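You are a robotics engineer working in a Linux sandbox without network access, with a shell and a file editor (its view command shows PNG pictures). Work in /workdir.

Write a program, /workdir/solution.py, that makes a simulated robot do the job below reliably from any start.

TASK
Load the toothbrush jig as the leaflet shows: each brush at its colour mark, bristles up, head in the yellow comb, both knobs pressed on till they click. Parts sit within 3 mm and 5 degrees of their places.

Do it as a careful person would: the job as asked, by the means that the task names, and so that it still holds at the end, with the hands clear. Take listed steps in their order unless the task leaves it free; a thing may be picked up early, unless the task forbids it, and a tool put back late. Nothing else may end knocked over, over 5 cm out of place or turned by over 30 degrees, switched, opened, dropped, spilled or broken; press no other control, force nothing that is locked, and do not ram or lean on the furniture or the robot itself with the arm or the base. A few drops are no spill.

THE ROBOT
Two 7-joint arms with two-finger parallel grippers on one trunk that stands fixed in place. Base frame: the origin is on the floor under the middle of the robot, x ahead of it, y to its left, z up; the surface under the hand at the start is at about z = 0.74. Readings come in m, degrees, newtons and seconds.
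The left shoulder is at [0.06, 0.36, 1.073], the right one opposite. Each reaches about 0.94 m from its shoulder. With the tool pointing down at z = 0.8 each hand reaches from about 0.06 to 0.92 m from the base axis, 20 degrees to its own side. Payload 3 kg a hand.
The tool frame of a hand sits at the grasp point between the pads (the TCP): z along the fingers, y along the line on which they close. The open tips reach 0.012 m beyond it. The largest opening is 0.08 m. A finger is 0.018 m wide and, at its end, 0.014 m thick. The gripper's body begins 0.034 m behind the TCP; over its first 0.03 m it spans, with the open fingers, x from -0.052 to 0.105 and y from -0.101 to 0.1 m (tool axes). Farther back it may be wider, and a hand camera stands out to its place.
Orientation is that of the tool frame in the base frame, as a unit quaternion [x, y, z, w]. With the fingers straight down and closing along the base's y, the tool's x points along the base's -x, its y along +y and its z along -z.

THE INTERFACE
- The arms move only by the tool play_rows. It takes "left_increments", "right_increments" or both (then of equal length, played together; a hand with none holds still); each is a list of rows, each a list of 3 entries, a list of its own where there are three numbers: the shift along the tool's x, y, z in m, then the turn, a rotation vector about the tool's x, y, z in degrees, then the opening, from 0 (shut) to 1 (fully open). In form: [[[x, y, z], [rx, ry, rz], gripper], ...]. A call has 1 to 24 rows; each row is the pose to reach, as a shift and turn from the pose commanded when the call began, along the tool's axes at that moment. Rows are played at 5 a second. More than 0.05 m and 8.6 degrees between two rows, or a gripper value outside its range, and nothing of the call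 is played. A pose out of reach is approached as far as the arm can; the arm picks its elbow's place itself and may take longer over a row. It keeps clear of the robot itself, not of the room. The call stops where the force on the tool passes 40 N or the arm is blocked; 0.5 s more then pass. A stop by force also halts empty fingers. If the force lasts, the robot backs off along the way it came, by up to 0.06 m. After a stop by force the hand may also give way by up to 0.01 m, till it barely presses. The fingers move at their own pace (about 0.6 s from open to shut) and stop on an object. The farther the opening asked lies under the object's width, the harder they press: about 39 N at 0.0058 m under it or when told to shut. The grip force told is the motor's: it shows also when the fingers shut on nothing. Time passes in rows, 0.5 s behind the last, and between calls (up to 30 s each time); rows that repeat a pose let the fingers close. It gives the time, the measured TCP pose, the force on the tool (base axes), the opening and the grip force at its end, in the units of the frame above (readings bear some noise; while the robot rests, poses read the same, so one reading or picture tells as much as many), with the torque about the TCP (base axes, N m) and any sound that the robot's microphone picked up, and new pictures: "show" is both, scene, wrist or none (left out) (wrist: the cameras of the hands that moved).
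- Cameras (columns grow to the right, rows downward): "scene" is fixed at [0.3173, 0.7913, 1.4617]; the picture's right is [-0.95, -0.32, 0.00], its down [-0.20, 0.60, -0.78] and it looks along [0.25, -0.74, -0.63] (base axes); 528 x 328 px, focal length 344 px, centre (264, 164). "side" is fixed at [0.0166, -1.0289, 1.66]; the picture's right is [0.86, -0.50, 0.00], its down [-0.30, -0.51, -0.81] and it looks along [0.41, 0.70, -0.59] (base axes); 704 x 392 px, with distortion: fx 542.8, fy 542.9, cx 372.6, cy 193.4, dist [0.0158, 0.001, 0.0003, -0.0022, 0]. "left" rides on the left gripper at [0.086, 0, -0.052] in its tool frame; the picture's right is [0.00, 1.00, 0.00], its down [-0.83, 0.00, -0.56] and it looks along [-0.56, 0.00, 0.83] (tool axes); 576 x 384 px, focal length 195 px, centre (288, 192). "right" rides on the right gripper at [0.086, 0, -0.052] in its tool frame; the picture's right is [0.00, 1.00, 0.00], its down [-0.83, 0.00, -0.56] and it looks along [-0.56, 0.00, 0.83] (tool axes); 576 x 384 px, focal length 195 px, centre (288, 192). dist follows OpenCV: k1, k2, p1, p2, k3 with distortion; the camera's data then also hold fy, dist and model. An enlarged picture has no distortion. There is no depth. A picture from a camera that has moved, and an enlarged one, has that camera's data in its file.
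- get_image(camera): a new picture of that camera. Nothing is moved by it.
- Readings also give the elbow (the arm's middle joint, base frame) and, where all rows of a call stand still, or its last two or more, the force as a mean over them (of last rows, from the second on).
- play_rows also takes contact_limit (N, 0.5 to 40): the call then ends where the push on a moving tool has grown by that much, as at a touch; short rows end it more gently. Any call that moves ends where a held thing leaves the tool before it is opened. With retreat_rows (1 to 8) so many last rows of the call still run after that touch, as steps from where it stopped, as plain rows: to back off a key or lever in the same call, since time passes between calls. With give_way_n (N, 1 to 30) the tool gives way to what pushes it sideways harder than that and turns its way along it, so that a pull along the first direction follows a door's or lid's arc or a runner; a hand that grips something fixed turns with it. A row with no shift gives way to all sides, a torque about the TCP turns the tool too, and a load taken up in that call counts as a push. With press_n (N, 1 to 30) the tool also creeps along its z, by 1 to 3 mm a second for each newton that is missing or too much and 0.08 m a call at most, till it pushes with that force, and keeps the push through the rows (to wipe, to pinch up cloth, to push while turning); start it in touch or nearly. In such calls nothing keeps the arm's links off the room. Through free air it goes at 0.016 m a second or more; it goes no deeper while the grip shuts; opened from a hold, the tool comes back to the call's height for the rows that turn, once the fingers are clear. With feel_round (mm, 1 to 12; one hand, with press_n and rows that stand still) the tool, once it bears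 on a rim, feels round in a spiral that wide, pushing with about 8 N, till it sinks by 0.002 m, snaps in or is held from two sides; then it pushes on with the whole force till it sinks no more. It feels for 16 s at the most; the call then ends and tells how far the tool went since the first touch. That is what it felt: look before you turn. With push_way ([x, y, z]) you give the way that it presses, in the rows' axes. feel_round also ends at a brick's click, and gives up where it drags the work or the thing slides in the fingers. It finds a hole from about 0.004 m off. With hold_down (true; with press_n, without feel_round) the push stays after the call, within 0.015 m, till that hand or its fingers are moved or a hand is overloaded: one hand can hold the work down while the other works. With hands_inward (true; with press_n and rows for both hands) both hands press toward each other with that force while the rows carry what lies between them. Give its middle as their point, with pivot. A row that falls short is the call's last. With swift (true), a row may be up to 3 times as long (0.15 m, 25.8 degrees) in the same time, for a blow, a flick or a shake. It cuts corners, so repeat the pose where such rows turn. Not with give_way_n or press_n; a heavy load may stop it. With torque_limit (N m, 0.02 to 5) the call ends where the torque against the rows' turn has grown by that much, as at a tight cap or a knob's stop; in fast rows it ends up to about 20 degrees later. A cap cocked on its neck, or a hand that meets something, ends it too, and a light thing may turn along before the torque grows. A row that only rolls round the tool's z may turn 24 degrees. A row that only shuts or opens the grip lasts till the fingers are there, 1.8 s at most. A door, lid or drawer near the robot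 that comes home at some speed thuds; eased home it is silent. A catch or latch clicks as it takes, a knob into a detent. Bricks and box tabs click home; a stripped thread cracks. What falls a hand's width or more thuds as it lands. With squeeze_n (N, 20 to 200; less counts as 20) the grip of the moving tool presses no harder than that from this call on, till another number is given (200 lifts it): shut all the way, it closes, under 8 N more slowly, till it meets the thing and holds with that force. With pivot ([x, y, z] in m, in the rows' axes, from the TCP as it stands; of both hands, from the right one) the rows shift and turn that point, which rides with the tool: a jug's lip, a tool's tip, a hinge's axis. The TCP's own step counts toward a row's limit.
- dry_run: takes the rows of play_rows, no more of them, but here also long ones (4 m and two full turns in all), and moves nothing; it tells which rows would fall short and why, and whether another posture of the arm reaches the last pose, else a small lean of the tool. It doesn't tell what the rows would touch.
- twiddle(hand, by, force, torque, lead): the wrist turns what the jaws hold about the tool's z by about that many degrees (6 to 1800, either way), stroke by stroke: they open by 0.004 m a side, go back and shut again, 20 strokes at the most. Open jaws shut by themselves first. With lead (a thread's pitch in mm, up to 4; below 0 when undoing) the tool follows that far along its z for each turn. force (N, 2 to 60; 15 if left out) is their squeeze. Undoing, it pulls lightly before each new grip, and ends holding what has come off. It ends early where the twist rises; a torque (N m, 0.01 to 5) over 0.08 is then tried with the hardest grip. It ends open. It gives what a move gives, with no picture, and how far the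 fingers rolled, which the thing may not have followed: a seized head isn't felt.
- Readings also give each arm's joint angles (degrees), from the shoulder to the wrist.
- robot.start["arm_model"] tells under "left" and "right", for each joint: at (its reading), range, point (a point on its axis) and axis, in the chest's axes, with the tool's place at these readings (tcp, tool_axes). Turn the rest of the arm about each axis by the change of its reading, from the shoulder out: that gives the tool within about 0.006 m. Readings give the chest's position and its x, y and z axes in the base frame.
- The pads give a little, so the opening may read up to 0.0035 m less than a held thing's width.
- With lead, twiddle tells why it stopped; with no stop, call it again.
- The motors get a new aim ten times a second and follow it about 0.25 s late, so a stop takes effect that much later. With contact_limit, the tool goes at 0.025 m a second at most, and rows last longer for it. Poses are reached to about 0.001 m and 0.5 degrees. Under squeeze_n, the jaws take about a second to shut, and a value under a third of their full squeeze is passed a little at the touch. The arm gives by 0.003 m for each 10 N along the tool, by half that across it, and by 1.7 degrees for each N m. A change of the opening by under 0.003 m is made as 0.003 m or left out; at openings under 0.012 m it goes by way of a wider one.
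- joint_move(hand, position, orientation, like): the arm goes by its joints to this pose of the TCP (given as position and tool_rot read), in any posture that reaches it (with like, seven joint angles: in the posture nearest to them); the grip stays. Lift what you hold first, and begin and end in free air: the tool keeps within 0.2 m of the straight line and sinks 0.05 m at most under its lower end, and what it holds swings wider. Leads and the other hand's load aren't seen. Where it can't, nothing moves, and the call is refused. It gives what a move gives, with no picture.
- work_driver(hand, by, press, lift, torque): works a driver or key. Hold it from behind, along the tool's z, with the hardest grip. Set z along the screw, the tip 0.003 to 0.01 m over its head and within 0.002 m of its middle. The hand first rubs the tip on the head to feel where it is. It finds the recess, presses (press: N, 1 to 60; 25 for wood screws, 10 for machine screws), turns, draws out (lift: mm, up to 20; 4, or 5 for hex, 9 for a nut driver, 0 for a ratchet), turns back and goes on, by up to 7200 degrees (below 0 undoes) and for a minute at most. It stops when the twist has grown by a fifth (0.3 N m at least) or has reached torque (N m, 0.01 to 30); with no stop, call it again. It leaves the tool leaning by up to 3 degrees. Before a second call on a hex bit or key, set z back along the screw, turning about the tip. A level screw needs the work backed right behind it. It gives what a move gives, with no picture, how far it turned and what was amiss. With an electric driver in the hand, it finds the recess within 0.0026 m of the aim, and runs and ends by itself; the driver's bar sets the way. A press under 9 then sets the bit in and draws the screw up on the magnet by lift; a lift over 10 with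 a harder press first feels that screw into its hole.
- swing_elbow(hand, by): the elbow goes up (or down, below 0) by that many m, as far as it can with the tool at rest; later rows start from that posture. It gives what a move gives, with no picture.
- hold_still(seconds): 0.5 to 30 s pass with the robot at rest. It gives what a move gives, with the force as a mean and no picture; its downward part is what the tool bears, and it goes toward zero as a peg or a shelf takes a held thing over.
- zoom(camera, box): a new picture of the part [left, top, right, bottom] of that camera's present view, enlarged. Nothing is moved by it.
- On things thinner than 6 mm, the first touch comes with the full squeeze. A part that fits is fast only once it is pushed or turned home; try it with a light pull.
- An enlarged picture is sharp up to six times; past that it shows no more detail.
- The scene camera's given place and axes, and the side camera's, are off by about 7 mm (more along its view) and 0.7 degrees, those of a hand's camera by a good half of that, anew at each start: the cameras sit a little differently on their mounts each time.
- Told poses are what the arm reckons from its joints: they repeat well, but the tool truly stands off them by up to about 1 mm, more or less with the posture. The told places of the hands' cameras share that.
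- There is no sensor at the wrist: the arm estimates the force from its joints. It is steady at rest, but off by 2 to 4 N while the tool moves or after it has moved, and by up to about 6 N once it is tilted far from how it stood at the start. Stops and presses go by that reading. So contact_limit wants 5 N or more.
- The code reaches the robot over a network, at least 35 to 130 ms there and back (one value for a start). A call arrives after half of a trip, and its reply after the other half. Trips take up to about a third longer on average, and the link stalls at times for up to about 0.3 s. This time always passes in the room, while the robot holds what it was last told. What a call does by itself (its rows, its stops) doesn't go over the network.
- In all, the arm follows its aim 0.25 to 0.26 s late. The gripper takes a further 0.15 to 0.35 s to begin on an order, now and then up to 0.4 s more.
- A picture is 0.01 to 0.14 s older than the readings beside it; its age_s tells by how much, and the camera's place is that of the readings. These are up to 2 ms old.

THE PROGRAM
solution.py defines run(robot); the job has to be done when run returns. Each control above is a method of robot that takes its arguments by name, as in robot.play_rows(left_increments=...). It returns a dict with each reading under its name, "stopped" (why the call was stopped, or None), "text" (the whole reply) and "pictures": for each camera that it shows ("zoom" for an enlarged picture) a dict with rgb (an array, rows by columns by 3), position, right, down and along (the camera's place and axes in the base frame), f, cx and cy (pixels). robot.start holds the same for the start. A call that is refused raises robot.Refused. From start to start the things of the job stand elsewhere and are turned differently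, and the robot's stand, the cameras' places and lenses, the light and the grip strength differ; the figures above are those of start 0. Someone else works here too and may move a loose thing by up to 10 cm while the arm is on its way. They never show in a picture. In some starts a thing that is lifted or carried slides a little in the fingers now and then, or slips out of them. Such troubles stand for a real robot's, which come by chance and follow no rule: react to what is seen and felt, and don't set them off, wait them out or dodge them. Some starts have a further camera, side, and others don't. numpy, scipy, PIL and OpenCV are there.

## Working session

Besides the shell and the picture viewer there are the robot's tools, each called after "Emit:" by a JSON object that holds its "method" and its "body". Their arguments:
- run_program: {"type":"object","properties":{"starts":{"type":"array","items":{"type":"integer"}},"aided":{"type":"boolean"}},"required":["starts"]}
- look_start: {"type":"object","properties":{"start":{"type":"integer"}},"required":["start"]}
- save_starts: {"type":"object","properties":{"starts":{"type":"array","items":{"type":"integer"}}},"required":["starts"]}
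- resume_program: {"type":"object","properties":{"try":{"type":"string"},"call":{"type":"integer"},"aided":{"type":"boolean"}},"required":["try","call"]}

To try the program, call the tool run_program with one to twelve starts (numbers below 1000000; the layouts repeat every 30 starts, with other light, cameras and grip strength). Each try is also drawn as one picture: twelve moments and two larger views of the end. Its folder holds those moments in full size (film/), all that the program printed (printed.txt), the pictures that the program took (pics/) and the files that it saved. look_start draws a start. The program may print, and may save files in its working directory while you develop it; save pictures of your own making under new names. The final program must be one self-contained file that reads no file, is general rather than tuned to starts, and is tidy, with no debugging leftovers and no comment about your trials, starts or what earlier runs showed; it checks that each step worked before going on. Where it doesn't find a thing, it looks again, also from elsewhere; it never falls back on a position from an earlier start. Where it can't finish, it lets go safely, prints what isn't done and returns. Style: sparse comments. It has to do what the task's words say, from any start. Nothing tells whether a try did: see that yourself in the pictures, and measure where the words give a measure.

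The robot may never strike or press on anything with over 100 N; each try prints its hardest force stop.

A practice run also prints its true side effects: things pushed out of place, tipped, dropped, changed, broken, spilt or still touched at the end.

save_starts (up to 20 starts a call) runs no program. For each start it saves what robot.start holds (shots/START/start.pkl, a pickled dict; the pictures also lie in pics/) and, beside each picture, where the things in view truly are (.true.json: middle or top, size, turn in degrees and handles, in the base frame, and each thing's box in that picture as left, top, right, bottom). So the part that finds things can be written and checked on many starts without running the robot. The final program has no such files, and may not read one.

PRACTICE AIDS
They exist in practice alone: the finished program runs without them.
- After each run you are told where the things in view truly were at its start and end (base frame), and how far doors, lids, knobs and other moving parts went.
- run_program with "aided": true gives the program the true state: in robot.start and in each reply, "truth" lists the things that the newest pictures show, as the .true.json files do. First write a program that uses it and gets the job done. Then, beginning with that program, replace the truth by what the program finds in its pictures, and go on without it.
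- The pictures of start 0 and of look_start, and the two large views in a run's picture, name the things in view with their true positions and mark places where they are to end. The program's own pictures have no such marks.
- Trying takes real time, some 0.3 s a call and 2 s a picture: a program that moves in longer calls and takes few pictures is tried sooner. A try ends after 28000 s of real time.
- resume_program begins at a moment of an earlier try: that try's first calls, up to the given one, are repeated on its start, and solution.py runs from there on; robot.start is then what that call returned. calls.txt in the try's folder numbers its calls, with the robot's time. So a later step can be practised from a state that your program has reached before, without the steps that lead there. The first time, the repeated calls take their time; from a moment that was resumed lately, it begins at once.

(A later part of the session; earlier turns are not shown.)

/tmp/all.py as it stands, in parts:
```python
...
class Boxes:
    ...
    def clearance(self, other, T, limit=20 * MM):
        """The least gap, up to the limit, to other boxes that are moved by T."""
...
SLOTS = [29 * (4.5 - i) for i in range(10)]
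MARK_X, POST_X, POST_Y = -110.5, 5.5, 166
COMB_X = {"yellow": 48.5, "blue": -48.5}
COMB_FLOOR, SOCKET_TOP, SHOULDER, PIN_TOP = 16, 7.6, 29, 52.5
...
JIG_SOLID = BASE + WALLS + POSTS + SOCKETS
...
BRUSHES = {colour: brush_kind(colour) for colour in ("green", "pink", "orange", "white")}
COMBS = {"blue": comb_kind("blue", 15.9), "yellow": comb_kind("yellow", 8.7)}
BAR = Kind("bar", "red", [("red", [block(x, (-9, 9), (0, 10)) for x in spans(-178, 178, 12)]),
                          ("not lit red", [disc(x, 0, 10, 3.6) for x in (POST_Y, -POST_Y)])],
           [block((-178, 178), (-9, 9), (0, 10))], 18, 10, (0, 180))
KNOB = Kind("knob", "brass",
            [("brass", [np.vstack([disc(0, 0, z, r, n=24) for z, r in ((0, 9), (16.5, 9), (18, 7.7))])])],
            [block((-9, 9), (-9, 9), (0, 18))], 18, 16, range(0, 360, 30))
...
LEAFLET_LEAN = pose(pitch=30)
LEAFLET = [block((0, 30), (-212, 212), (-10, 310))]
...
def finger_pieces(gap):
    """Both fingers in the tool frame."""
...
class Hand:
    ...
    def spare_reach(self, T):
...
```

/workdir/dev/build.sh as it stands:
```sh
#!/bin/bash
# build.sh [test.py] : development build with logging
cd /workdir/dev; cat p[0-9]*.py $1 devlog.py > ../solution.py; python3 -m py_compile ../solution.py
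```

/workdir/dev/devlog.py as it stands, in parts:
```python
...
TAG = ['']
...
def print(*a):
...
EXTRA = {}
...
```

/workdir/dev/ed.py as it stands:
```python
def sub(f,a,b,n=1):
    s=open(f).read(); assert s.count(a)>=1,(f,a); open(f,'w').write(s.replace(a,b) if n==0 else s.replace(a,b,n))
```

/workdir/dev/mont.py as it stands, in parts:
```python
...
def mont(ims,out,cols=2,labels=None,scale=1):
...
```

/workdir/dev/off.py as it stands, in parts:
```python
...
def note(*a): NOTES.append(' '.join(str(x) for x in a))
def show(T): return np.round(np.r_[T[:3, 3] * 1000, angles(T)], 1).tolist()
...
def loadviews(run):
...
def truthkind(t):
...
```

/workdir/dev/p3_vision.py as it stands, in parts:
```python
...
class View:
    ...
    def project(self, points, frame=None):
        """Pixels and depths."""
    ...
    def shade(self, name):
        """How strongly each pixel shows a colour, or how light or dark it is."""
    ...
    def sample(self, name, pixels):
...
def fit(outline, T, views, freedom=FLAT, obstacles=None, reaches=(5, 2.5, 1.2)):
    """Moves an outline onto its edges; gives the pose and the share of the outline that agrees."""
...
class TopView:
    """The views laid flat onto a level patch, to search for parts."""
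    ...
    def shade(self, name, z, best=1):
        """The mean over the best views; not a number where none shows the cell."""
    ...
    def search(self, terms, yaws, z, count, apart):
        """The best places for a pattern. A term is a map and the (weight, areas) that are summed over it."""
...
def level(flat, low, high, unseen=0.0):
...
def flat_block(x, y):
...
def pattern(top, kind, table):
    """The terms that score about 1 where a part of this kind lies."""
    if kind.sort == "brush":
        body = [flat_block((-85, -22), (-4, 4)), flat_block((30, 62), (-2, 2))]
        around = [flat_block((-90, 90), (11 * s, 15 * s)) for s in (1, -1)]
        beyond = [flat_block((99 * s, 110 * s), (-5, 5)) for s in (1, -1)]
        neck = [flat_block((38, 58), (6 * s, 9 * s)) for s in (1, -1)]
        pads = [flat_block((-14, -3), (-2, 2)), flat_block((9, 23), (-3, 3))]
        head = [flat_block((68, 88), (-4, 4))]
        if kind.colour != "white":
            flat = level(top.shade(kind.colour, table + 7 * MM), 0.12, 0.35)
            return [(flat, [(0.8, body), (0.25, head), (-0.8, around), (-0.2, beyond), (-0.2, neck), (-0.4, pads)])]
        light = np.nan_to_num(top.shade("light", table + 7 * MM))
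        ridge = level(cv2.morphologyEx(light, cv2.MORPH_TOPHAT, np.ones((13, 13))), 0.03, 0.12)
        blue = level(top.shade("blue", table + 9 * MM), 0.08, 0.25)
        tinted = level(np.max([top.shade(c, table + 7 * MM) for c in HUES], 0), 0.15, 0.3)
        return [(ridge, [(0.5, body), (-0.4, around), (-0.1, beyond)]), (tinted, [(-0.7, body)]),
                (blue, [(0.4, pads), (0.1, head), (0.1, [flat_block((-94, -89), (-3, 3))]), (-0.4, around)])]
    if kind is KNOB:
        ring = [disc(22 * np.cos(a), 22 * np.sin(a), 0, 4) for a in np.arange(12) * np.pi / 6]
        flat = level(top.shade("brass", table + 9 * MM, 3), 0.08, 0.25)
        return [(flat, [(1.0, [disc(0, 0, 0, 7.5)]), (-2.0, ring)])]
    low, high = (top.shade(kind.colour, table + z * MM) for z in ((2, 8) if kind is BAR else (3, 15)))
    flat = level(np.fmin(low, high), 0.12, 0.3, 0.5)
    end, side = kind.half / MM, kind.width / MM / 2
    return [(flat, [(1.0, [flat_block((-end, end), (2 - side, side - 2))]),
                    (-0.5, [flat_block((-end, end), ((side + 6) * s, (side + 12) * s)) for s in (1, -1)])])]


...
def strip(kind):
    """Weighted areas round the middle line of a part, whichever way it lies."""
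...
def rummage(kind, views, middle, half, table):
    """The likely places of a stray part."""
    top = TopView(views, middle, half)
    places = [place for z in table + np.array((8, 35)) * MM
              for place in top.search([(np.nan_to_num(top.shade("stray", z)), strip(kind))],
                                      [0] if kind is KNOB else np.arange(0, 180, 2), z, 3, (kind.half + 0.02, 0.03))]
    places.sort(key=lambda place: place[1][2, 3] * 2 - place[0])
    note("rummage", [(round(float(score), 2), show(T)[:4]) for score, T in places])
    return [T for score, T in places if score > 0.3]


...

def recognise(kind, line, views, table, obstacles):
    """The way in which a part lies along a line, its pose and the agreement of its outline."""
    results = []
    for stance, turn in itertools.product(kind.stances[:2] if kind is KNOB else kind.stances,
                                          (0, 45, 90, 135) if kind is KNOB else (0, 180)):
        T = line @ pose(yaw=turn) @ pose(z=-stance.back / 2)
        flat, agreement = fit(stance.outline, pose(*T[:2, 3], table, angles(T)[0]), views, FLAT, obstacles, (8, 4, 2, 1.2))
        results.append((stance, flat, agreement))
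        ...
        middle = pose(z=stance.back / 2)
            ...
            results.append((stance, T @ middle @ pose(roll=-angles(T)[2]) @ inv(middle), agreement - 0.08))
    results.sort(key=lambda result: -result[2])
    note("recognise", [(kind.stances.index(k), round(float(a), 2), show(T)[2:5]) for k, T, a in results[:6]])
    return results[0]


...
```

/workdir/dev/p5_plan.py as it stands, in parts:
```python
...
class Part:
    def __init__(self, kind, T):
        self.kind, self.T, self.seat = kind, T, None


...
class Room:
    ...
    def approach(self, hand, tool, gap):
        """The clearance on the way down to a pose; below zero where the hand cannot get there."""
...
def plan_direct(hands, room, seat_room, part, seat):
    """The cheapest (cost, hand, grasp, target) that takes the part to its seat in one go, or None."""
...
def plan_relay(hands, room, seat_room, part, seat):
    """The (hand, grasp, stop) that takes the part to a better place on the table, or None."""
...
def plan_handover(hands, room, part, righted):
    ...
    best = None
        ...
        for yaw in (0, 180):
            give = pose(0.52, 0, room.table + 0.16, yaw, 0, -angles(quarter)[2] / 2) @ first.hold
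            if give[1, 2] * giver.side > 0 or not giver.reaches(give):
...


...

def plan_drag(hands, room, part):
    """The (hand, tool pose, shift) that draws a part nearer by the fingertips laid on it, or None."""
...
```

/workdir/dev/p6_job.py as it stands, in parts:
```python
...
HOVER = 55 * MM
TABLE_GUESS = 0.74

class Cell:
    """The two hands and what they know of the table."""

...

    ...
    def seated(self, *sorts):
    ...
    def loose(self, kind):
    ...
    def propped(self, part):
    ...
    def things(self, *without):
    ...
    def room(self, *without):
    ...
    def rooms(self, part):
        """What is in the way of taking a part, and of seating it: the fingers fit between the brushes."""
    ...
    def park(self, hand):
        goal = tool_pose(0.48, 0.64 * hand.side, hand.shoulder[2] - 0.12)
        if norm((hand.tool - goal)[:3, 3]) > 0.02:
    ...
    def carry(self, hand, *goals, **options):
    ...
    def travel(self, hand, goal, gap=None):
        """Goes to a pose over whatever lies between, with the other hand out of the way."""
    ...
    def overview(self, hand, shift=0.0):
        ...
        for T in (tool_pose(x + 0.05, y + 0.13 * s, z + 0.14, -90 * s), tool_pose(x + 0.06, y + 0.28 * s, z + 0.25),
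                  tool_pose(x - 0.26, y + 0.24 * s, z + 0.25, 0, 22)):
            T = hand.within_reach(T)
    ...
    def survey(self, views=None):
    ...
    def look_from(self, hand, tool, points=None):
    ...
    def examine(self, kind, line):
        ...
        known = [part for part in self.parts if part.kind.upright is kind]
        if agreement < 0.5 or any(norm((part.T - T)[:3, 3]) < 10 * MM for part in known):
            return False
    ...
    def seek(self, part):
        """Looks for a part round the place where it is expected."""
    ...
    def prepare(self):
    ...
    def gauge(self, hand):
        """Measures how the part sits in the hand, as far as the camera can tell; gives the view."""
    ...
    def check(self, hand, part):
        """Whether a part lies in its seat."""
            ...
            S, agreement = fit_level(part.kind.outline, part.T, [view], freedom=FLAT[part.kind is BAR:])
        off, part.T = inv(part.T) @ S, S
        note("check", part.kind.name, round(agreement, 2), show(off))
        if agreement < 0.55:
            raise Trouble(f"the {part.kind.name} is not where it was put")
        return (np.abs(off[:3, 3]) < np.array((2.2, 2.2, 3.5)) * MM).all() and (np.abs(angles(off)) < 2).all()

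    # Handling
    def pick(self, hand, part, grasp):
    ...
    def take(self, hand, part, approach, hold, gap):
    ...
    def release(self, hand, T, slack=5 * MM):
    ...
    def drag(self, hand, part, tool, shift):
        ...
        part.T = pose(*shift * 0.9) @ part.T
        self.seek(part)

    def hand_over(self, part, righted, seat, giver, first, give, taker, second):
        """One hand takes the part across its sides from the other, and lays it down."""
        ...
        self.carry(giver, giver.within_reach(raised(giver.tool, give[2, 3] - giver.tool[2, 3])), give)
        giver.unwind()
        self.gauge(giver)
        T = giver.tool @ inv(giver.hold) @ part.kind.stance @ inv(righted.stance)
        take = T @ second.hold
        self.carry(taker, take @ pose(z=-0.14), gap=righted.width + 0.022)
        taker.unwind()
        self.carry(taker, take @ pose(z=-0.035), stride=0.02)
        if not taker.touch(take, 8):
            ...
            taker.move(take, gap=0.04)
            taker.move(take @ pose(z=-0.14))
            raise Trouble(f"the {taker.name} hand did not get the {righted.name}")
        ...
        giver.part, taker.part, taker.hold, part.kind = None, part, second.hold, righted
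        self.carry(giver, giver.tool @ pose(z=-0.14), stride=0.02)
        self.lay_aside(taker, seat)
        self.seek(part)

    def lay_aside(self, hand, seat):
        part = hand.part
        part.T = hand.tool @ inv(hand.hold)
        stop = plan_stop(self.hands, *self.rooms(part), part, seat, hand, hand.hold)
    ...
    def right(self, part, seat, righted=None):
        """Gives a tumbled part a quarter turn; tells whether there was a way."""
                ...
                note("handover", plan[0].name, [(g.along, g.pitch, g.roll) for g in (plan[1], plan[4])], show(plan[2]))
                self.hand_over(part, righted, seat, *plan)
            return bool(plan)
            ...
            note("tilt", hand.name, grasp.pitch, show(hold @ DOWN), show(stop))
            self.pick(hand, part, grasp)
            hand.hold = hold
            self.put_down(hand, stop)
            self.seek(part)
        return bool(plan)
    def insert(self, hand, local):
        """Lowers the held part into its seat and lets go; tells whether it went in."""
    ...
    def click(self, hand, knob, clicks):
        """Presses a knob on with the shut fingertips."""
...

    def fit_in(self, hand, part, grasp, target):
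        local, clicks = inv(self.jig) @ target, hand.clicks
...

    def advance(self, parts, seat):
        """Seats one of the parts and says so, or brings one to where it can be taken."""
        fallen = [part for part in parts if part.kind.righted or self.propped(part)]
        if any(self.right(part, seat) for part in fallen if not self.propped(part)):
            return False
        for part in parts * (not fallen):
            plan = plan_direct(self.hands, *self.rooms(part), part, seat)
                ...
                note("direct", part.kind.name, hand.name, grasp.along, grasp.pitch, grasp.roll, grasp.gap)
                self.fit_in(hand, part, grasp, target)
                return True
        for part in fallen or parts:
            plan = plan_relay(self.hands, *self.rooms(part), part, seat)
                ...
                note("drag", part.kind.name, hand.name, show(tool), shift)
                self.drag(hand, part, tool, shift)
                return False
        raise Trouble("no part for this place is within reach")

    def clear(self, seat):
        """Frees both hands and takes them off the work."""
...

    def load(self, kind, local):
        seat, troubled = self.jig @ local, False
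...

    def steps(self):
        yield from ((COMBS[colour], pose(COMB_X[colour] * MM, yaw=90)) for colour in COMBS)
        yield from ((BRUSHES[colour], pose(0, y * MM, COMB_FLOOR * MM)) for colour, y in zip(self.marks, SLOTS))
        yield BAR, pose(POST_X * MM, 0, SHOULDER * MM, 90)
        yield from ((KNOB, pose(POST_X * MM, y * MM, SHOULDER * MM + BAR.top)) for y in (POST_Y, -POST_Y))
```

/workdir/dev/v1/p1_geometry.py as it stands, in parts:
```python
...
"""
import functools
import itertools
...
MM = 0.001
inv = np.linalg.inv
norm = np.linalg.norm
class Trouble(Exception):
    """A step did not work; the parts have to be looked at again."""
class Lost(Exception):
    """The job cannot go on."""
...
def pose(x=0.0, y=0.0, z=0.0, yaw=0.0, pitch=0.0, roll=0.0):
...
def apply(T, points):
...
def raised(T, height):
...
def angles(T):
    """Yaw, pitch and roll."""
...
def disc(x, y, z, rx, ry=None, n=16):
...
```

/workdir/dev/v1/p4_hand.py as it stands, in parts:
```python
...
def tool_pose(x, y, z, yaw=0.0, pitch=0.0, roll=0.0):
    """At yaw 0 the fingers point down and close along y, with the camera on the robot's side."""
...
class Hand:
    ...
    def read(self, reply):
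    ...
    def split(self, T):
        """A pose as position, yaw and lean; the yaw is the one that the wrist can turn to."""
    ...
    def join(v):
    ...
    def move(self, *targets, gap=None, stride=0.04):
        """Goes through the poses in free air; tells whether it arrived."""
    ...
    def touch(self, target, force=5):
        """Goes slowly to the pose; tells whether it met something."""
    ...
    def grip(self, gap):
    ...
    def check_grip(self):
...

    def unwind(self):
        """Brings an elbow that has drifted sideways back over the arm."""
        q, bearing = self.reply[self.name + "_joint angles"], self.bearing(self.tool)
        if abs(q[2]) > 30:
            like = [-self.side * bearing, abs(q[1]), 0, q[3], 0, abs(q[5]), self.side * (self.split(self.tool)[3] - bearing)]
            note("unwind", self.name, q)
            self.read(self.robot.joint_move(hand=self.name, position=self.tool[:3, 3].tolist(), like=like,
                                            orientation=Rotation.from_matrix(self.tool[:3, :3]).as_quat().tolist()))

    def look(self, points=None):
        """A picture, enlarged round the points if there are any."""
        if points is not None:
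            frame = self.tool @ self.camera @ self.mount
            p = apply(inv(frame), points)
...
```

View /workdir/pics/v.png

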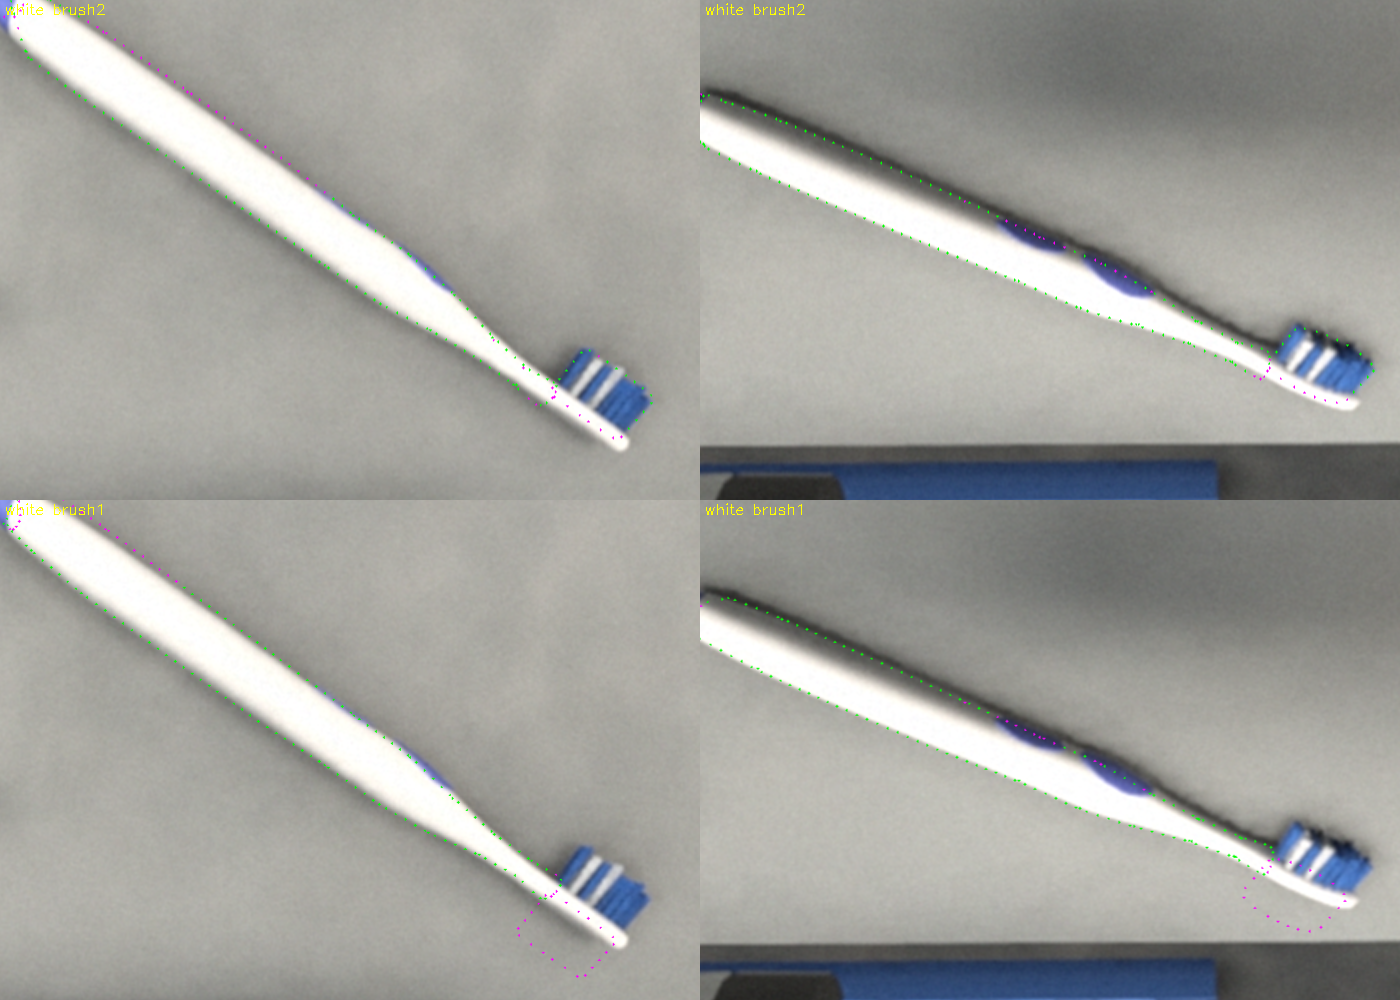

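```bash
cd /workdir/dev; python3 - <<'E'
from ed import sub
f='p3_vision.py'
sub(f,'''    top = TopView(views, middle, half)
    places = [place for z in table + np.array((8, 35)) * MM
              for place in top.search([(np.nan_to_num(top.shade("stray", z)), strip(kind))],
                                      [0] if kind is KNOB else np.arange(0, 180, 2), z, 3, (kind.half + 0.02, 0.03))]
''','''    top, places = TopView(views, middle, half), []
    for z in table + np.array((8, 35)) * MM:
        stray = np.nan_to_num(top.shade("stray", z))
        terms = [(stray, strip(kind))]
        if kind.colour == "white":
            ends = [flat_block((62 * s, 96 * s), (-10, 10)) for s in (1, -1)]
            terms.append((stray * level(top.shade("blue", z), 0.15, 0.3), [(3.0, ends)]))
        places += top.search(terms, [0] if kind is KNOB else np.arange(0, 180, 2), z, 3, (kind.half + 0.02, 0.03))
''')
sub(f,'''def recognise(''','''def tufted(stance, T, views):
    """How much of the bristles' colour shows where a brush at T would have them."""
    points = apply(T @ stance.stance, disc(80, 0, 13, 9, 2))
    colour = "blue" if stance.colour == "white" else stance.colour
    return np.mean([level(view.sample(colour, view.project(points)[0][None]), 0.1, 0.25) for view in views])


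def recognise(''')
sub(f,'''    results.sort(key=lambda result: -result[2])
''','''    if kind.sort == "brush":
        results = [(stance, T, agreement + 0.25 * (tufted(stance, T, views) - 0.4)) for stance, T, agreement in results]
    results.sort(key=lambda result: -result[2])
''')
f='p4_hand.py'
s=open(f).read()
a=s.index('    def unwind'); b=s.index('    def look(')
s=s[:a]+'''    def unwind(self):
        """Brings an elbow that has drifted sideways back over the arm."""
        q, bearing = self.reply[self.name + "_joint angles"], self.bearing(self.tool)
        high = self.tool[2, 3] > self.shoulder[2] - 0.17
        if 30 < abs(q[2]) < (180 if high else 65) and self.tool[2, 2] < -0.9:
            like = [-self.side * bearing, q[1] * np.cos(np.radians(q[2])), 0, q[3], 0, 45,
                    self.side * (self.split(self.tool)[3] - bearing)]
            note("unwind", self.name, q)
            with contextlib.suppress(self.robot.Refused):
                self.read(self.robot.joint_move(hand=self.name, position=self.tool[:3, 3].tolist(), like=like,
                                                orientation=Rotation.from_matrix(self.tool[:3, :3]).as_quat().tolist()))

'''+s[b:]
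open(f,'w').write(s)
sub('p1_geometry.py','import functools','import contextlib\nimport functools')
sub('p5_plan.py','pose(0.52, 0, room.table + 0.16','pose(0.6, 0, room.table + 0.16')
sub('p5_plan.py','self.kind, self.T, self.seat = kind, T, None','self.kind, self.T, self.seat, self.grip = kind, T, None, None')
f='p6_job.py'
sub(f,'tool_pose(0.48, 0.64 * hand.side,','tool_pose(0.62, 0.61 * hand.side,')
sub(f,'''                  tool_pose(x - 0.26, y + 0.24 * s, z + 0.25, 0, 22)):''','''                  tool_pose(x - 0.11, y + 0.32 * s, z + 0.25), tool_pose(x - 0.24, y + 0.2 * s, z + 0.25, 0, 14)):''')
sub(f,'if agreement < 0.5 or any(','if agreement < 0.56 or any(')
sub(f,'''        giver.unwind()
        self.gauge(giver)
''','')
sub(f,'''        self.carry(taker, take @ pose(z=-0.14), gap=righted.width + 0.022)
        taker.unwind()
''','''        self.carry(taker, take @ pose(z=-0.12), gap=righted.width + 0.022)
''')
sub(f,'taker.move(take @ pose(z=-0.14))','taker.move(take @ pose(z=-0.12))')
sub(f,'giver.tool @ pose(z=-0.14)','giver.tool @ pose(z=-0.12)')
s=open(f).read()
a=s.index('    def fit_in'); b=s.index('    def advance')
s=s[:a]+'''    def fit_in(self, hand, part, local):
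        """Seats the held part, and takes it up again while it lies askew."""
        clicks = hand.clicks
        for again in range(3):
            if again:
                self.take_back(part)
            if not (self.insert(hand, local) or self.insert(hand, local)):
                raise Trouble(f"the {part.kind.name} did not go in")
            part.grip = hand, hand.hold
            if part.kind is KNOB:
                self.click(hand, part, clicks)
            if self.check(hand, part) or part.kind is KNOB:
                part.seat = local
                return
        raise Lost(f"the {part.kind.name} stays askew in its seat")

    def take_back(self, part):
        hand, hold = part.grip
        part.seat = None
        self.take(hand, part, hold, hold, part.kind.width + 4 * MM)

    def inspect(self):
        """Looks over the brushes once more before the bar goes on."""
        for hand in self.hands:
            brushes = [part for part in self.seated("brush") if part.seat[1, 3] * hand.side > 0]
            view = self.look_from(hand, tool_pose(*apply(self.jig, (0.0, 0.07 * hand.side, 0.13))),
                                  np.vstack([apply(part.T, part.kind.corners) for part in brushes]))
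            for part in brushes:
                T, agreement = fit(part.kind.outline, hand.jig @ part.seat, [view])
                note("inspect", part.kind.name, round(agreement, 2), show(inv(hand.jig @ part.seat) @ T))
                if agreement < 0.6 or not in_place(hand.jig @ part.seat, T):
                    (placer, hold), local = part.grip, part.seat
                    part.T, part.seat = placer.jig @ local, None
                    self.travel(placer, raised(part.T @ hold, HOVER), 0.045)
                    if not self.check(placer, part):
                        self.take_back(part)
                        self.fit_in(placer, part, local)
                    part.seat = local

'''+s[b:]
a=s.index('    def load(')
s=s[:a]+'''    def steps(self):
        yield from ((COMBS[colour], pose(COMB_X[colour] * MM, yaw=90)) for colour in COMBS)
        yield from ((BRUSHES[colour], pose(0, y * MM, COMB_FLOOR * MM)) for colour, y in zip(self.marks, SLOTS))
        yield BAR, pose(POST_X * MM, 0, SHOULDER * MM, 90)
        yield from ((KNOB, pose(POST_X * MM, y * MM, SHOULDER * MM + BAR.top)) for y in (POST_Y, -POST_Y))

    def open_steps(self):
        seats = [part.seat[:3, 3] for part in self.parts if part.seat is not None]
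        return [(kind, local) for kind, local in self.steps() if all(norm(seat - local[:3, 3]) > MM for seat in seats)]

    def work(self):
        troubled, inspected, tries = False, False, collections.Counter()
        while steps := self.open_steps():
            kind, local = steps[0]
            tries[len(steps)] += 1 + troubled
            TAG[0] = kind.name
            if tries[len(steps)] > 18:
                raise Lost(f"the {kind.name} could not be seated")
            try:
                if troubled:
                    self.clear()
                    self.survey()
                    troubled = False
                if kind is BAR and not inspected:
                    self.inspect()
                    inspected = True
                self.advance(kind, self.jig @ local)
            except Trouble as trouble:
                print(f"Looking again: {trouble}.")
                troubled = True

    def leave(self):
        """Sets down whatever a hand still holds and parks both."""
        for hand in self.hands:
            with contextlib.suppress(Trouble, Lost, hand.robot.Refused):
                self.free(hand)
            with contextlib.suppress(Trouble, hand.robot.Refused):
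                if hand.part:
                    hand.touch(raised(hand.tool, self.table - hand.tool[2, 3]))
                    self.release(hand, hand.tool @ inv(hand.hold))
                self.park(hand)


def run(robot):
    cell = Cell(robot)
    try:
        cell.prepare()
        EXTRA.update({h.name: (h.jig, h.mount) for h in cell.hands})
        cell.work()
        print("The jig is loaded.")
    except (Trouble, Lost, robot.Refused) as reason:
        left = ", ".join(kind.name for kind, _ in cell.open_steps()) if cell.parts else "all parts"
        print(f"Giving up: {reason}. Not loaded: {left}.")
    cell.leave()
'''
a=s.index('    def clear('); b=s.index('    def steps(')
s=s[:a]+'''    def free(self, hand):
        """Lays down what a hand holds, or takes the empty hand off the work."""
        if hand.part:
            hand.move(raised(hand.tool, 0.04), stride=0.015)
            hand.check_grip()
            self.lay_aside(hand)
        elif hand.tool[2, 3] < TABLE_GUESS + 0.1:
            hand.grip(hand.gap + 4 * MM)
            hand.move(raised(hand.tool, HOVER), stride=0.015)

    def clear(self):
        for hand in sorted(self.hands, key=lambda hand: hand.part is not None):
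            self.free(hand)

'''+s[b:]
open(f,'w').write(s)
sub(f,'''    def advance(self, parts, seat):
        """Seats one of the parts and says so, or brings one to where it can be taken."""
        fallen = [part for part in parts if part.kind.righted or self.propped(part)]
        if any(self.right(part, seat) for part in fallen if not self.propped(part)):
            return False
''','''    def advance(self, kind, seat):
        """Seats a part of this kind, or rights one, or brings one to where it can be taken."""
        parts = sorted(self.loose(kind), key=lambda part: norm((part.T - seat)[:3, 3]) if kind is KNOB else -part.T[1, 3])
        if not parts:
            raise Trouble(f"no {kind.name} is in sight")
        fallen = [part for part in parts if part.kind.righted or self.propped(part)]
        if any(self.right(part, seat) for part in fallen if not self.propped(part)):
            return
''')
sub(f,'''                self.fit_in(hand, part, grasp, target)
                return True
''','''                self.pick(hand, part, grasp)
                self.fit_in(hand, part, inv(self.jig) @ target)
                return
''')
sub(f,'''                    self.seek(part)
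                return False
''','''                    self.seek(part)
                return
''')
sub(f,'''                self.drag(hand, part, tool, shift)
                return False
        raise Trouble("no part for this place is within reach")''','''                self.drag(hand, part, tool, shift)
                return
        raise Trouble(f"no {kind.name} is within reach")''')
sub(f,'''    def lay_aside(self, hand, seat):
        part = hand.part
''','''    def lay_aside(self, hand):
        part, seat = hand.part, self.jig @ self.open_steps()[0][1]
''')
sub(f,'self.lay_aside(taker, seat)','self.lay_aside(taker)')
sub(f,'def hand_over(self, part, righted, seat,','def hand_over(self, part, righted,')
sub(f,'self.hand_over(part, righted, seat, *plan)','self.hand_over(part, righted, *plan)')
sub(f,'''        off, part.T = inv(part.T) @ S, S
        note("check", part.kind.name, round(agreement, 2), show(off))
        if agreement < 0.55:
            raise Trouble(f"the {part.kind.name} is not where it was put")
        return (np.abs(off[:3, 3]) < np.array((2.2, 2.2, 3.5)) * MM).all() and (np.abs(angles(off)) < 2).all()
''','''        seat, part.T = part.T, S
        note("check", part.kind.name, round(agreement, 2), show(inv(seat) @ S))
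        if agreement < 0.55 and part.kind is not KNOB:
            raise Trouble(f"the {part.kind.name} is not where it was put")
        return in_place(seat, S)
''')
sub(f,'''class Cell:''','''def in_place(seat, T):
    off = inv(seat) @ T
    return (np.abs(off[:3, 3]) < np.array((2.2, 2.2, 3.5)) * MM).all() and (np.abs(angles(off)) < 2).all()


class Cell:''')
sub('p1_geometry.py','import contextlib','import collections\nimport contextlib')
E
cat > tp.py <<'E'
from off import *
import stats
class FR: pass
JY=pickle.load(open('jy.pkl','rb'))
MARKS='green green pink white white white white pink orange orange'.split()
def cell(i):
    r=FR(); r.start=pickle.load(open(f'/workdir/shots/{i}/start.pkl','rb'))
    c=Cell(r); c.jig=pose(0.6835,JY[i],0.75); c.marks=MARKS
    c.fixed=[(c.jig,JIG_SOLID),(pose(0.92,JY[i],0.74)@LEAFLET_LEAN,LEAFLET)]
    c.parts=[Part(truthkind(t) or BRUSHES['green'],pose(*t['centre'][:2],0.74,t['yaw'])) for t in stats.things(i)]
    return c
def solve(c,p,seat):
    out=''
    for n in range(8):
        pl=plan_direct(c.hands,*c.rooms(p),p,seat)
        if pl: return out+(f'd{pl[0]:.1f}' if pl[0]>2 else '')
        pl=plan_relay(c.hands,*c.rooms(p),p,seat)
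        if pl: g=pl[1]; out+=f'R({g.along},p{g.pitch},r{g.roll})'; p.T=pl[2]; continue
        pl=plan_drag(c.hands,c.room(p),p)
        if not pl: return out+f'NONE{show(p.T)[:4]}'
        out+=f'D{norm(pl[2])*1000:.0f}'; p.T=pose(*pl[2]*0.9)@p.T
    return out+'LOOP'
if __name__=='__main__':
  for i in map(int,sys.argv[1:]) if sys.argv[1:] else range(30):
    c=cell(i); t0=time.time(); out=f'{i} jy{JY[i]:.2f} n{len(c.parts)} '
    for k,(kind,local) in enumerate(c.steps()):
        if kind.sort=='brush': kind=BRUSHES['green']
        L=c.loose(kind)
        if not L: continue
        p=max(L,key=lambda p:p.T[0,3]); r=solve(c,p,c.jig@local)
        if r: out+=f'{kind.name[0]}:{r} '
        p.T=c.jig@local; p.seat=local
    print(out,f'{time.time()-t0:.0f}s',flush=True)
E
(python3 tp.py $(seq 0 14) > /tmp/a.txt 2>&1 &  python3 tp.py $(seq 15 29) > /tmp/b.txt 2>&1; wait); cat /tmp/a.txt /tmp/b.txt
```

```text
0 jy-0.05 n15 y:R(116,p0,r0) g:d2.5 r:D90D105  4s
1 jy0.15 n15 y:R(-145,p-16,r0) g:d4.2 r:D105  3s
2 jy0.05 n15 y:R(-116,p0,r-5) g:D105 r:D105D75  3s
3 jy0.15 n15 y:R(-87,p0,r0) g:R(-15,p-8,r5) r:D105D105  3s
4 jy0.15 n15 g:R(-8,p0,r5) r:D75D105  3s
5 jy-0.05 n15 y:R(-132,p0,r0) r:D105D105  3s
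6 jy0.05 n15 y:R(-132,p0,r0) g:R(-8,p24,r0) r:D105D60  3s
7 jy-0.05 n15 y:D105R(116,p0,r0) r:D90D105  4s
8 jy0.05 n15 y:R(145,p0,r0) g:d2.2 r:D105D105  3s
9 jy0.05 n15 y:R(132,p0,r0) g:d3.5 r:D75D60  3s
10 jy-0.05 n15 y:R(132,p0,r-5) r:D105D105  3s
11 jy-0.05 n15 y:R(-145,p0,r0) r:D90  2s
12 jy0.05 n15 y:R(132,p0,r0) g:d2.2 r:D75  2s
13 jy0.05 n15 y:R(87,p16,r0) r:D105D75  2s
14 jy0.15 n15 g:R(-8,p8,r0) r:D75  2s
15 jy0.05 n15 y:R(87,p0,r0) g:R(-75,p-24,r0) r:D105D75  4s
16 jy-0.05 n15 y:R(-132,p0,r5) r:D90D105  2s
17 jy0.05 n15 y:R(116,p0,r5) r:D105D75  2s
18 jy-0.05 n15 y:R(-145,p-8,r14) r:NONE[799.0, -79.0, 740.0, -90.0]  1s
19 jy-0.05 n15 y:R(-145,p-8,r0) r:D105D75  2s
20 jy-0.05 n15 y:R(-145,p0,r-5) r:D105D90  3s
21 jy0.15 n15 g:d4.2 r:D90D75  2s
22 jy0.05 n15 y:R(116,p0,r9) g:D105 r:D105D105  4s
23 jy-0.05 n15 y:R(-87,p-16,r5) g:d2.3 r:D90  2s
24 jy0.05 n15 y:R(132,p0,r0) g:D45d3.4 r:D90D105  3s
25 jy0.05 n15 y:D90R(-87,p0,r0) g:R(0,p0,r0) r:D105d2.1  4s
26 jy0.05 n15 y:R(-132,p0,r0) r:D105D75  2s
27 jy-0.05 n15 y:R(-58,p-16,r0) r:D105D105  3s
28 jy0.15 n15 y:d3.0 g:R(40,p24,r0) r:D105D105  2s
29 jy0.05 n15 y:R(-116,p0,r0) g:R(0,p0,r0) r:D90D105  3s
```

```bash
cd /workdir/dev; python3 - <<'E'
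from ed import sub
f='p5_plan.py'
s=open(f).read()
a=s.index('def plan_drag')
s=s[:a]+'''def fingertips(hand, room, part):
    """Yields the poses in which the shut fingertips can be laid on a part, with their costs."""
    kind, tips = part.kind, np.vstack(finger_pieces(0.0))
    for along in {"brush": (-75, -50, -25, 0, 20), "knob": (0,)}.get(kind.sort, (0, 45, -45, 90, -90, 130, -130)):
        point = apply(part.T, (along * MM, 0, kind.back))
        bearing = np.degrees(np.arctan2(*(point - hand.shoulder)[1::-1]))
        leans = [(bearing, pitch) for pitch in (0, 12, 24, 32, 38)] + [(angles(part.T)[0] + yaw, 0) for yaw in (0, 90)]
        for (yaw, pitch), flip in itertools.product(leans, (180, 0)):
            turn = pose(yaw=yaw, pitch=-pitch) @ tool_pose(0, 0, 0, flip)
            low = apply(turn, tips)
            tool = pose(*point - low[low[:, 2] < low[:, 2].min() + 1e-4].mean(0)) @ turn
            if hand.spare_reach(tool) > 3 * MM and room.approach(hand, tool, 0.0) >= 0:
                yield (abs(along) + pitch) / 4000, tool


def plan_drag(hands, room, part):
    """The (hand, tool pose, shift) that draws a part nearer by the fingertips laid on it, or None."""
    kind, shifts, choices = part.kind, [], []
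    least = min(0.024, room.boxes.clearance(kind.boxes, part.T, 0.03) - MM)
    for way in (pose(yaw=angles(part.T)[0] + heading)[:3, 0] for heading in range(0, 360, 15)):
        tips_over = kind.back > kind.width and abs(way @ part.T[:3, 0]) < 0.9
        for length in np.arange(0.015, 0.11 * (not tips_over), 0.015):
            free = room.boxes.clearance(kind.boxes, pose(*way * length) @ part.T, 0.03)
            if free < least:
                break
            shifts.append((way * length, free))
    for hand in hands:
        for (cost, tool), (shift, free) in itertools.product(fingertips(hand, room, part), shifts):
            choices.append((cost + norm((part.T[:3, 3] + shift - hand.shoulder)[:2]) - free / 2, hand, tool, shift))
    for _, hand, tool, shift in sorted(choices, key=lambda choice: choice[0]):
        if all(room.approach(hand, pose(*shift * share) @ tool, 0.0) >= 0 for share in (1, 0.75, 0.5, 0.25)):
            return hand, tool, shift
    return None


'''
open(f,'w').write(s)
E
(python3 tp.py $(seq 0 14) > /tmp/a.txt 2>&1 &  python3 tp.py $(seq 15 29) > /tmp/b.txt 2>&1; wait); cat /tmp/a.txt /tmp/b.txt | sed 's/jy[^ ]* n15 //' | tr '\n' ';'; ./build.sh
```

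```text
0 y:R(116,p0,r0) g:d2.5 r:D90D105  3s;1 y:R(-145,p-16,r0) g:d4.2 r:D105  3s;2 y:R(-116,p0,r-5) g:D105 r:D105D75  1s;3 y:R(-87,p0,r0) g:R(-15,p-8,r5) r:D105D105  2s;4 g:R(-8,p0,r5) r:D105D90  1s;5 y:R(-132,p0,r0) r:D105D105  2s;6 y:R(-132,p0,r0) g:R(-8,p24,r0) r:D90D105  2s;7 y:D105R(116,p0,r0) r:D90D105  2s;8 y:R(145,p0,r0) g:d2.2 r:D105D105  1s;9 y:R(132,p0,r0) g:d3.5 r:D75D75  1s;10 y:R(132,p0,r-5) r:D105D90  2s;11 y:R(-145,p0,r0) r:D105  1s;12 y:R(132,p0,r0) g:d2.2 r:D75  1s;13 y:R(87,p16,r0) r:D105D90  1s;14 g:R(-8,p8,r0) r:D75  2s;15 y:R(87,p0,r0) g:R(-75,p-24,r0) r:D75D90  3s;16 y:R(-132,p0,r5) r:D90D105  1s;17 y:R(116,p0,r5) r:D105D75  1s;18 y:R(-145,p-8,r14) r:D105D105  2s;19 y:R(-145,p-8,r0) r:D105D75  1s;20 y:R(-145,p0,r-5) r:D105D75  2s;21 g:d4.2 r:D90D75  2s;22 y:R(116,p0,r9) g:D90 r:D105D90  2s;23 y:R(-87,p-16,r5) g:d2.3 r:D105  2s;24 y:R(132,p0,r0) g:D90d3.0 r:D90D105  2s;25 y:D90R(-87,p0,r0) g:R(0,p0,r0) r:D105d2.1  2s;26 y:R(-132,p0,r0) r:D105D60  1s;27 y:R(-58,p-16,r0) r:D105D105  1s;28 y:d3.0 g:R(40,p24,r0) r:D105D105  2s;29 y:R(-116,p0,r0) g:R(0,p0,r0) r:D90D105  2s;
```

Emit:
{"method": "run_program", "body": {"starts": [8]}}

```text
start 8: the program ran to its end; ended at 770 s after 340 calls; force stops 0; side effects: none; picture: runs/026_start8/film.png
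truly, at the start (base frame, m): handle comb middle [0.428, 0.045, 0.753], turned 121.0 degrees; neck comb middle [0.815, 0.032, 0.753], turned 85.0 degrees; sample toothbrush middle [0.489, 0.376, 0.749], turned 64.0 degrees; sample toothbrush middle [0.6, -0.218, 0.749], turned 2.0 degrees; sample toothbrush middle [0.66, 0.407, 0.749], turned 97.0 degrees; sample toothbrush middle [0.484, -0.359, 0.749], turned 120.0 degrees; sample toothbrush middle [0.833, 0.371, 0.749], turned -86.0 degrees; sample toothbrush middle [0.736, -0.359, 0.749], turned 107.0 degrees; sample toothbrush middle [0.598, 0.369, 0.749], turned 98.0 degrees; sample toothbrush middle [0.938, -0.301, 0.749], turned -17.0 degrees; sample toothbrush middle [0.613, -0.376, 0.749], turned 121.0 degrees; sample toothbrush middle [0.747, 0.332, 0.749], turned -92.0 degrees; keeper bar middle [0.876, 0.076, 0.745], turned -89.0 degrees; push knob middle [0.552, 0.146, 0.749], turned -61.0 degrees; push knob middle [0.548, -0.069, 0.749], turned 83.0 degrees
truly, at the end (base frame, m): handle comb middle [0.635, 0.051, 0.763], turned 90.0 degrees; neck comb middle [0.81, 0.034, 0.755], turned 85.0 degrees; sample toothbrush middle [0.489, 0.376, 0.749], turned 64.0 degrees; sample toothbrush middle [0.6, -0.218, 0.749], turned 2.0 degrees; sample toothbrush middle [0.66, 0.407, 0.749], turned 97.0 degrees; sample toothbrush middle [0.484, -0.359, 0.749], turned 120.0 degrees; sample toothbrush middle [0.833, 0.371, 0.749], turned -86.0 degrees; sample toothbrush middle [0.736, -0.359, 0.749], turned 107.0 degrees; sample toothbrush middle [0.598, 0.369, 0.749], turned 98.0 degrees; sample toothbrush middle [0.938, -0.301, 0.749], turned -17.0 degrees; sample toothbrush middle [0.613, -0.376, 0.749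], turned 121.0 degrees; sample toothbrush middle [0.747, 0.332, 0.749], turned -92.0 degrees; keeper bar middle [0.876, 0.076, 0.745], turned -89.0 degrees; push knob middle [0.552, 0.146, 0.749], turned -61.0 degrees; push knob middle [0.548, -0.069, 0.749], turned 83.0 degrees
Looking again: the yellow comb slipped out of the fingers.
Looking again: the yellow comb is not where it was.
Looking again: the yellow comb is not where it was.
Looking again: the yellow comb is not where it was.
Looking again: the yellow comb is not where it was.
Looking again: the yellow comb is not where it was.
Looking again: the yellow comb is not where it was.
Looking again: the yellow comb is not where it was.
Looking again: the yellow comb is not where it was.
Giving up: the yellow comb could not be seated. Not loaded: yellow comb, green brush, green brush, pink brush, white brush, white brush, white brush, white brush, pink brush, orange brush, orange brush, red bar, brass knob, brass knob.
real 619 cpu 213
```

```bash
cd /workdir; grep -E '^#' runs/026_start8/trace.txt | sed -n '/slipped/,$p' | grep -vE '^#  (green|pink|orange|white|red|brass|unwind)' | sed 's/, /,/g; s/-0\.0\b/0/g' | sed -E 's/(\.[0-9]{2})[0-9]+/\1/g' | cut -c1-230 | head -16;  grep -B5 -A1 'slipped' runs/026_start8/trace.txt | cut -c1-200 | head -8; cd dev; python3 vf.py 026_start8 'yellow' | tr ' ' '\n' | head -30 | tr '\n' ' '
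```

```text
## Looking again: the yellow comb slipped out of the fingers.
#  yellow comb 0.95 0.47 [809.63,34.12,739.8,85.7,0,0.0]
#  trace [805.94,38.08,764.65,84.92,2.08,-0.01]
#  recognise [(1,0.69,[739.62,-94.59,0]),(2,0.66,[724.94,85.62,-0.36]),(2,0.66,[724.94,-94.38,0.36]),(1,0.63,[737.11,-94.52,0.13]),(0,0.57,[740.5,85.61,-0.11]),(0,0.57,[740.5,-94.39,0.11])]
#  examine yellow comb 1 0.68 [808.2,39.02,739.62,-94.59,0,0.0]
#  drag yellow comb left [813.99,36.53,767.23,-23.21,-12.0,-180.0] [0.00,0.08,0.0]
#  sight yellow comb 0.56 [807.87,33.33,739.62,-94.65,0,0.0] [5.7,0.13,0.0,-0.05,0,0.0]
## Looking again: the yellow comb is not where it was.
#  yellow comb 0.97 0.44 [809.04,34.52,739.8,86.12,0,0.0]
#  trace [805.17,37.98,764.52,85.27,1.95,-0.01]
#  recognise [(1,0.68,[739.62,-94.63,0]),(2,0.65,[726.23,85.53,-0.29]),(2,0.65,[726.23,-94.47,0.29]),(1,0.62,[738.65,-94.62,0.0]),(0,0.54,[740.65,85.73,-0.14]),(0,0.54,[740.65,-94.27,0.14])]
#  examine yellow comb 1 0.68 [808.11,40.63,739.62,-94.63,0,0.0]
#  drag yellow comb left [813.92,38.15,767.23,-23.11,-12.0,-180.0] [0.00,0.07,0.0]
#  sight yellow comb 0.56 [808.09,33.74,739.62,-94.63,0,0.0] [6.87,0.53,0.0,0,0,0.0]
## Looking again: the yellow comb is not where it was.
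#  yellow comb 0.95 0.5 [809.14,34.58,739.8,85.95,0,0.0]
124.0 l [825.5, 163.8, 753.6] [85.8, 0.2, -0.1] gap 19.9 grip 0.0 F [-1.1, 0.2, 2.0] M [-0.03, -0.1, 0.07] q [20, 76, -13, 44, 14, 61, 96] v28 
125.0 l [825.5, 163.7, 753.7] [85.7, 0.2, -0.2] gap 14.0 grip 41.3 F [-1.0, 0.2, 2.2] M [-0.01, -0.1, 0.03] q [20, 76, -13, 44, 14, 61, 96] v28 
126.4 l [825.7, 164.3, 794.1] [85.8, 0.2, -0.1] gap 14.0 grip 40.9 F [-1.1, 0.4, 1.5] M [0.28, -0.19, -0.01] q [21, 70, -13, 49, 13, 62, 96] v28 
#  gauge yellow comb 0.82 [-0.05, 0.39, 0.0, -0.16, -0.0, 0.0]
127.5 l [825.4, 164.4, 806.8] [85.8, -0.2, -0.1] gap 0.0 grip 31.5 F [1.6, 0.8, -1.2] M [-0.15, 0.17, 0.05] q [21, 68, -13, 50, 14, 63, 95] v29 stopped in row 1 (left hand): the held thing left the to
## Looking again: the yellow comb slipped out of the fingers.
128.6 l [825.6, 164.3, 807.2] [85.8, -0.2, -0.1] gap 3.9 grip 0.1 F [1.5, -0.2, -0.3] M [0.02, 0.19, 0.08] q [21, 68, -13, 50, 14, 63, 95] v29 
62:yellow /3/v27/0.89 63:yellow /3/v28/0.82 64:yellow /5/v28/0.87 65:yellow /3/v29/0.46 66:yellow /3/v29/0.47 67:yellow /3/v29/0.46 68:yellow /3/v29/0.39 69:yellow /3/v29/0.40 83:yellow /3/v38/0.45 84:yellow /6/v38/0.65 85:yellow /3/v38/0.45 86:yellow /6/v38/0.65 87:yellow /3/v38/0.47 88:yellow /6/v38/0.27 89:yellow /3/v38/0.69 
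```

```bash
cd /workdir/dev; python3 - <<'E'
from off import *
V,EX=loadviews('/workdir/runs/026_start8')
for i in (84,86,88,89,90,91,92,94): f=EX['fits'][i]; print(i,f['kind'],f['views'],round(f['a'],2),show(f['T']),show(f['S']))
mont([V[i].rgb for i in (29,37,38,39)],'/workdir/pics/v.png',2)
E
```

```text
84 yellow comb [37, 38] 0.65 [805.9, 37.6, 751.7, 84.9, 2.1, -0.0] [811.1, 33.8, 741.3, 85.6, -0.1, -20.3]
86 yellow comb [37, 38] 0.65 [805.9, 37.6, 751.7, -95.1, -2.1, 0.0] [811.1, 33.8, 741.3, -94.4, 0.1, 20.3]
88 yellow comb1 [37, 38] 0.27 [805.9, 37.8, 757.7, 84.9, 2.1, -0.0] [811.4, 31.3, 752.7, 86.2, -2.1, -0.6]
89 yellow comb1 [37, 38] 0.69 [805.9, 37.8, 739.6, -95.1, 0.0, 0.0] [808.2, 39.0, 739.6, -94.6, -0.0, 0.0]
90 yellow comb1 [37, 38] 0.71 [805.9, 37.8, 757.7, -95.1, -2.1, 0.0] [808.4, 25.5, 737.1, -94.5, 0.1, -2.2]
91 yellow comb2 [37, 38] 0.43 [805.9, 37.6, 739.6, 84.9, -0.0, 0.0] [807.8, 33.8, 739.6, 85.4, -0.0, 0.0]
92 yellow comb2 [37, 38] 0.74 [805.9, 37.6, 751.7, 84.9, 2.1, -0.0] [817.5, 37.2, 725.0, 85.6, -0.4, -4.5]
94 yellow comb2 [37, 38] 0.74 [805.9, 37.6, 751.7, -95.1, -2.1, 0.0] [817.5, 37.2, 725.0, -94.4, 0.4, 4.5]
```

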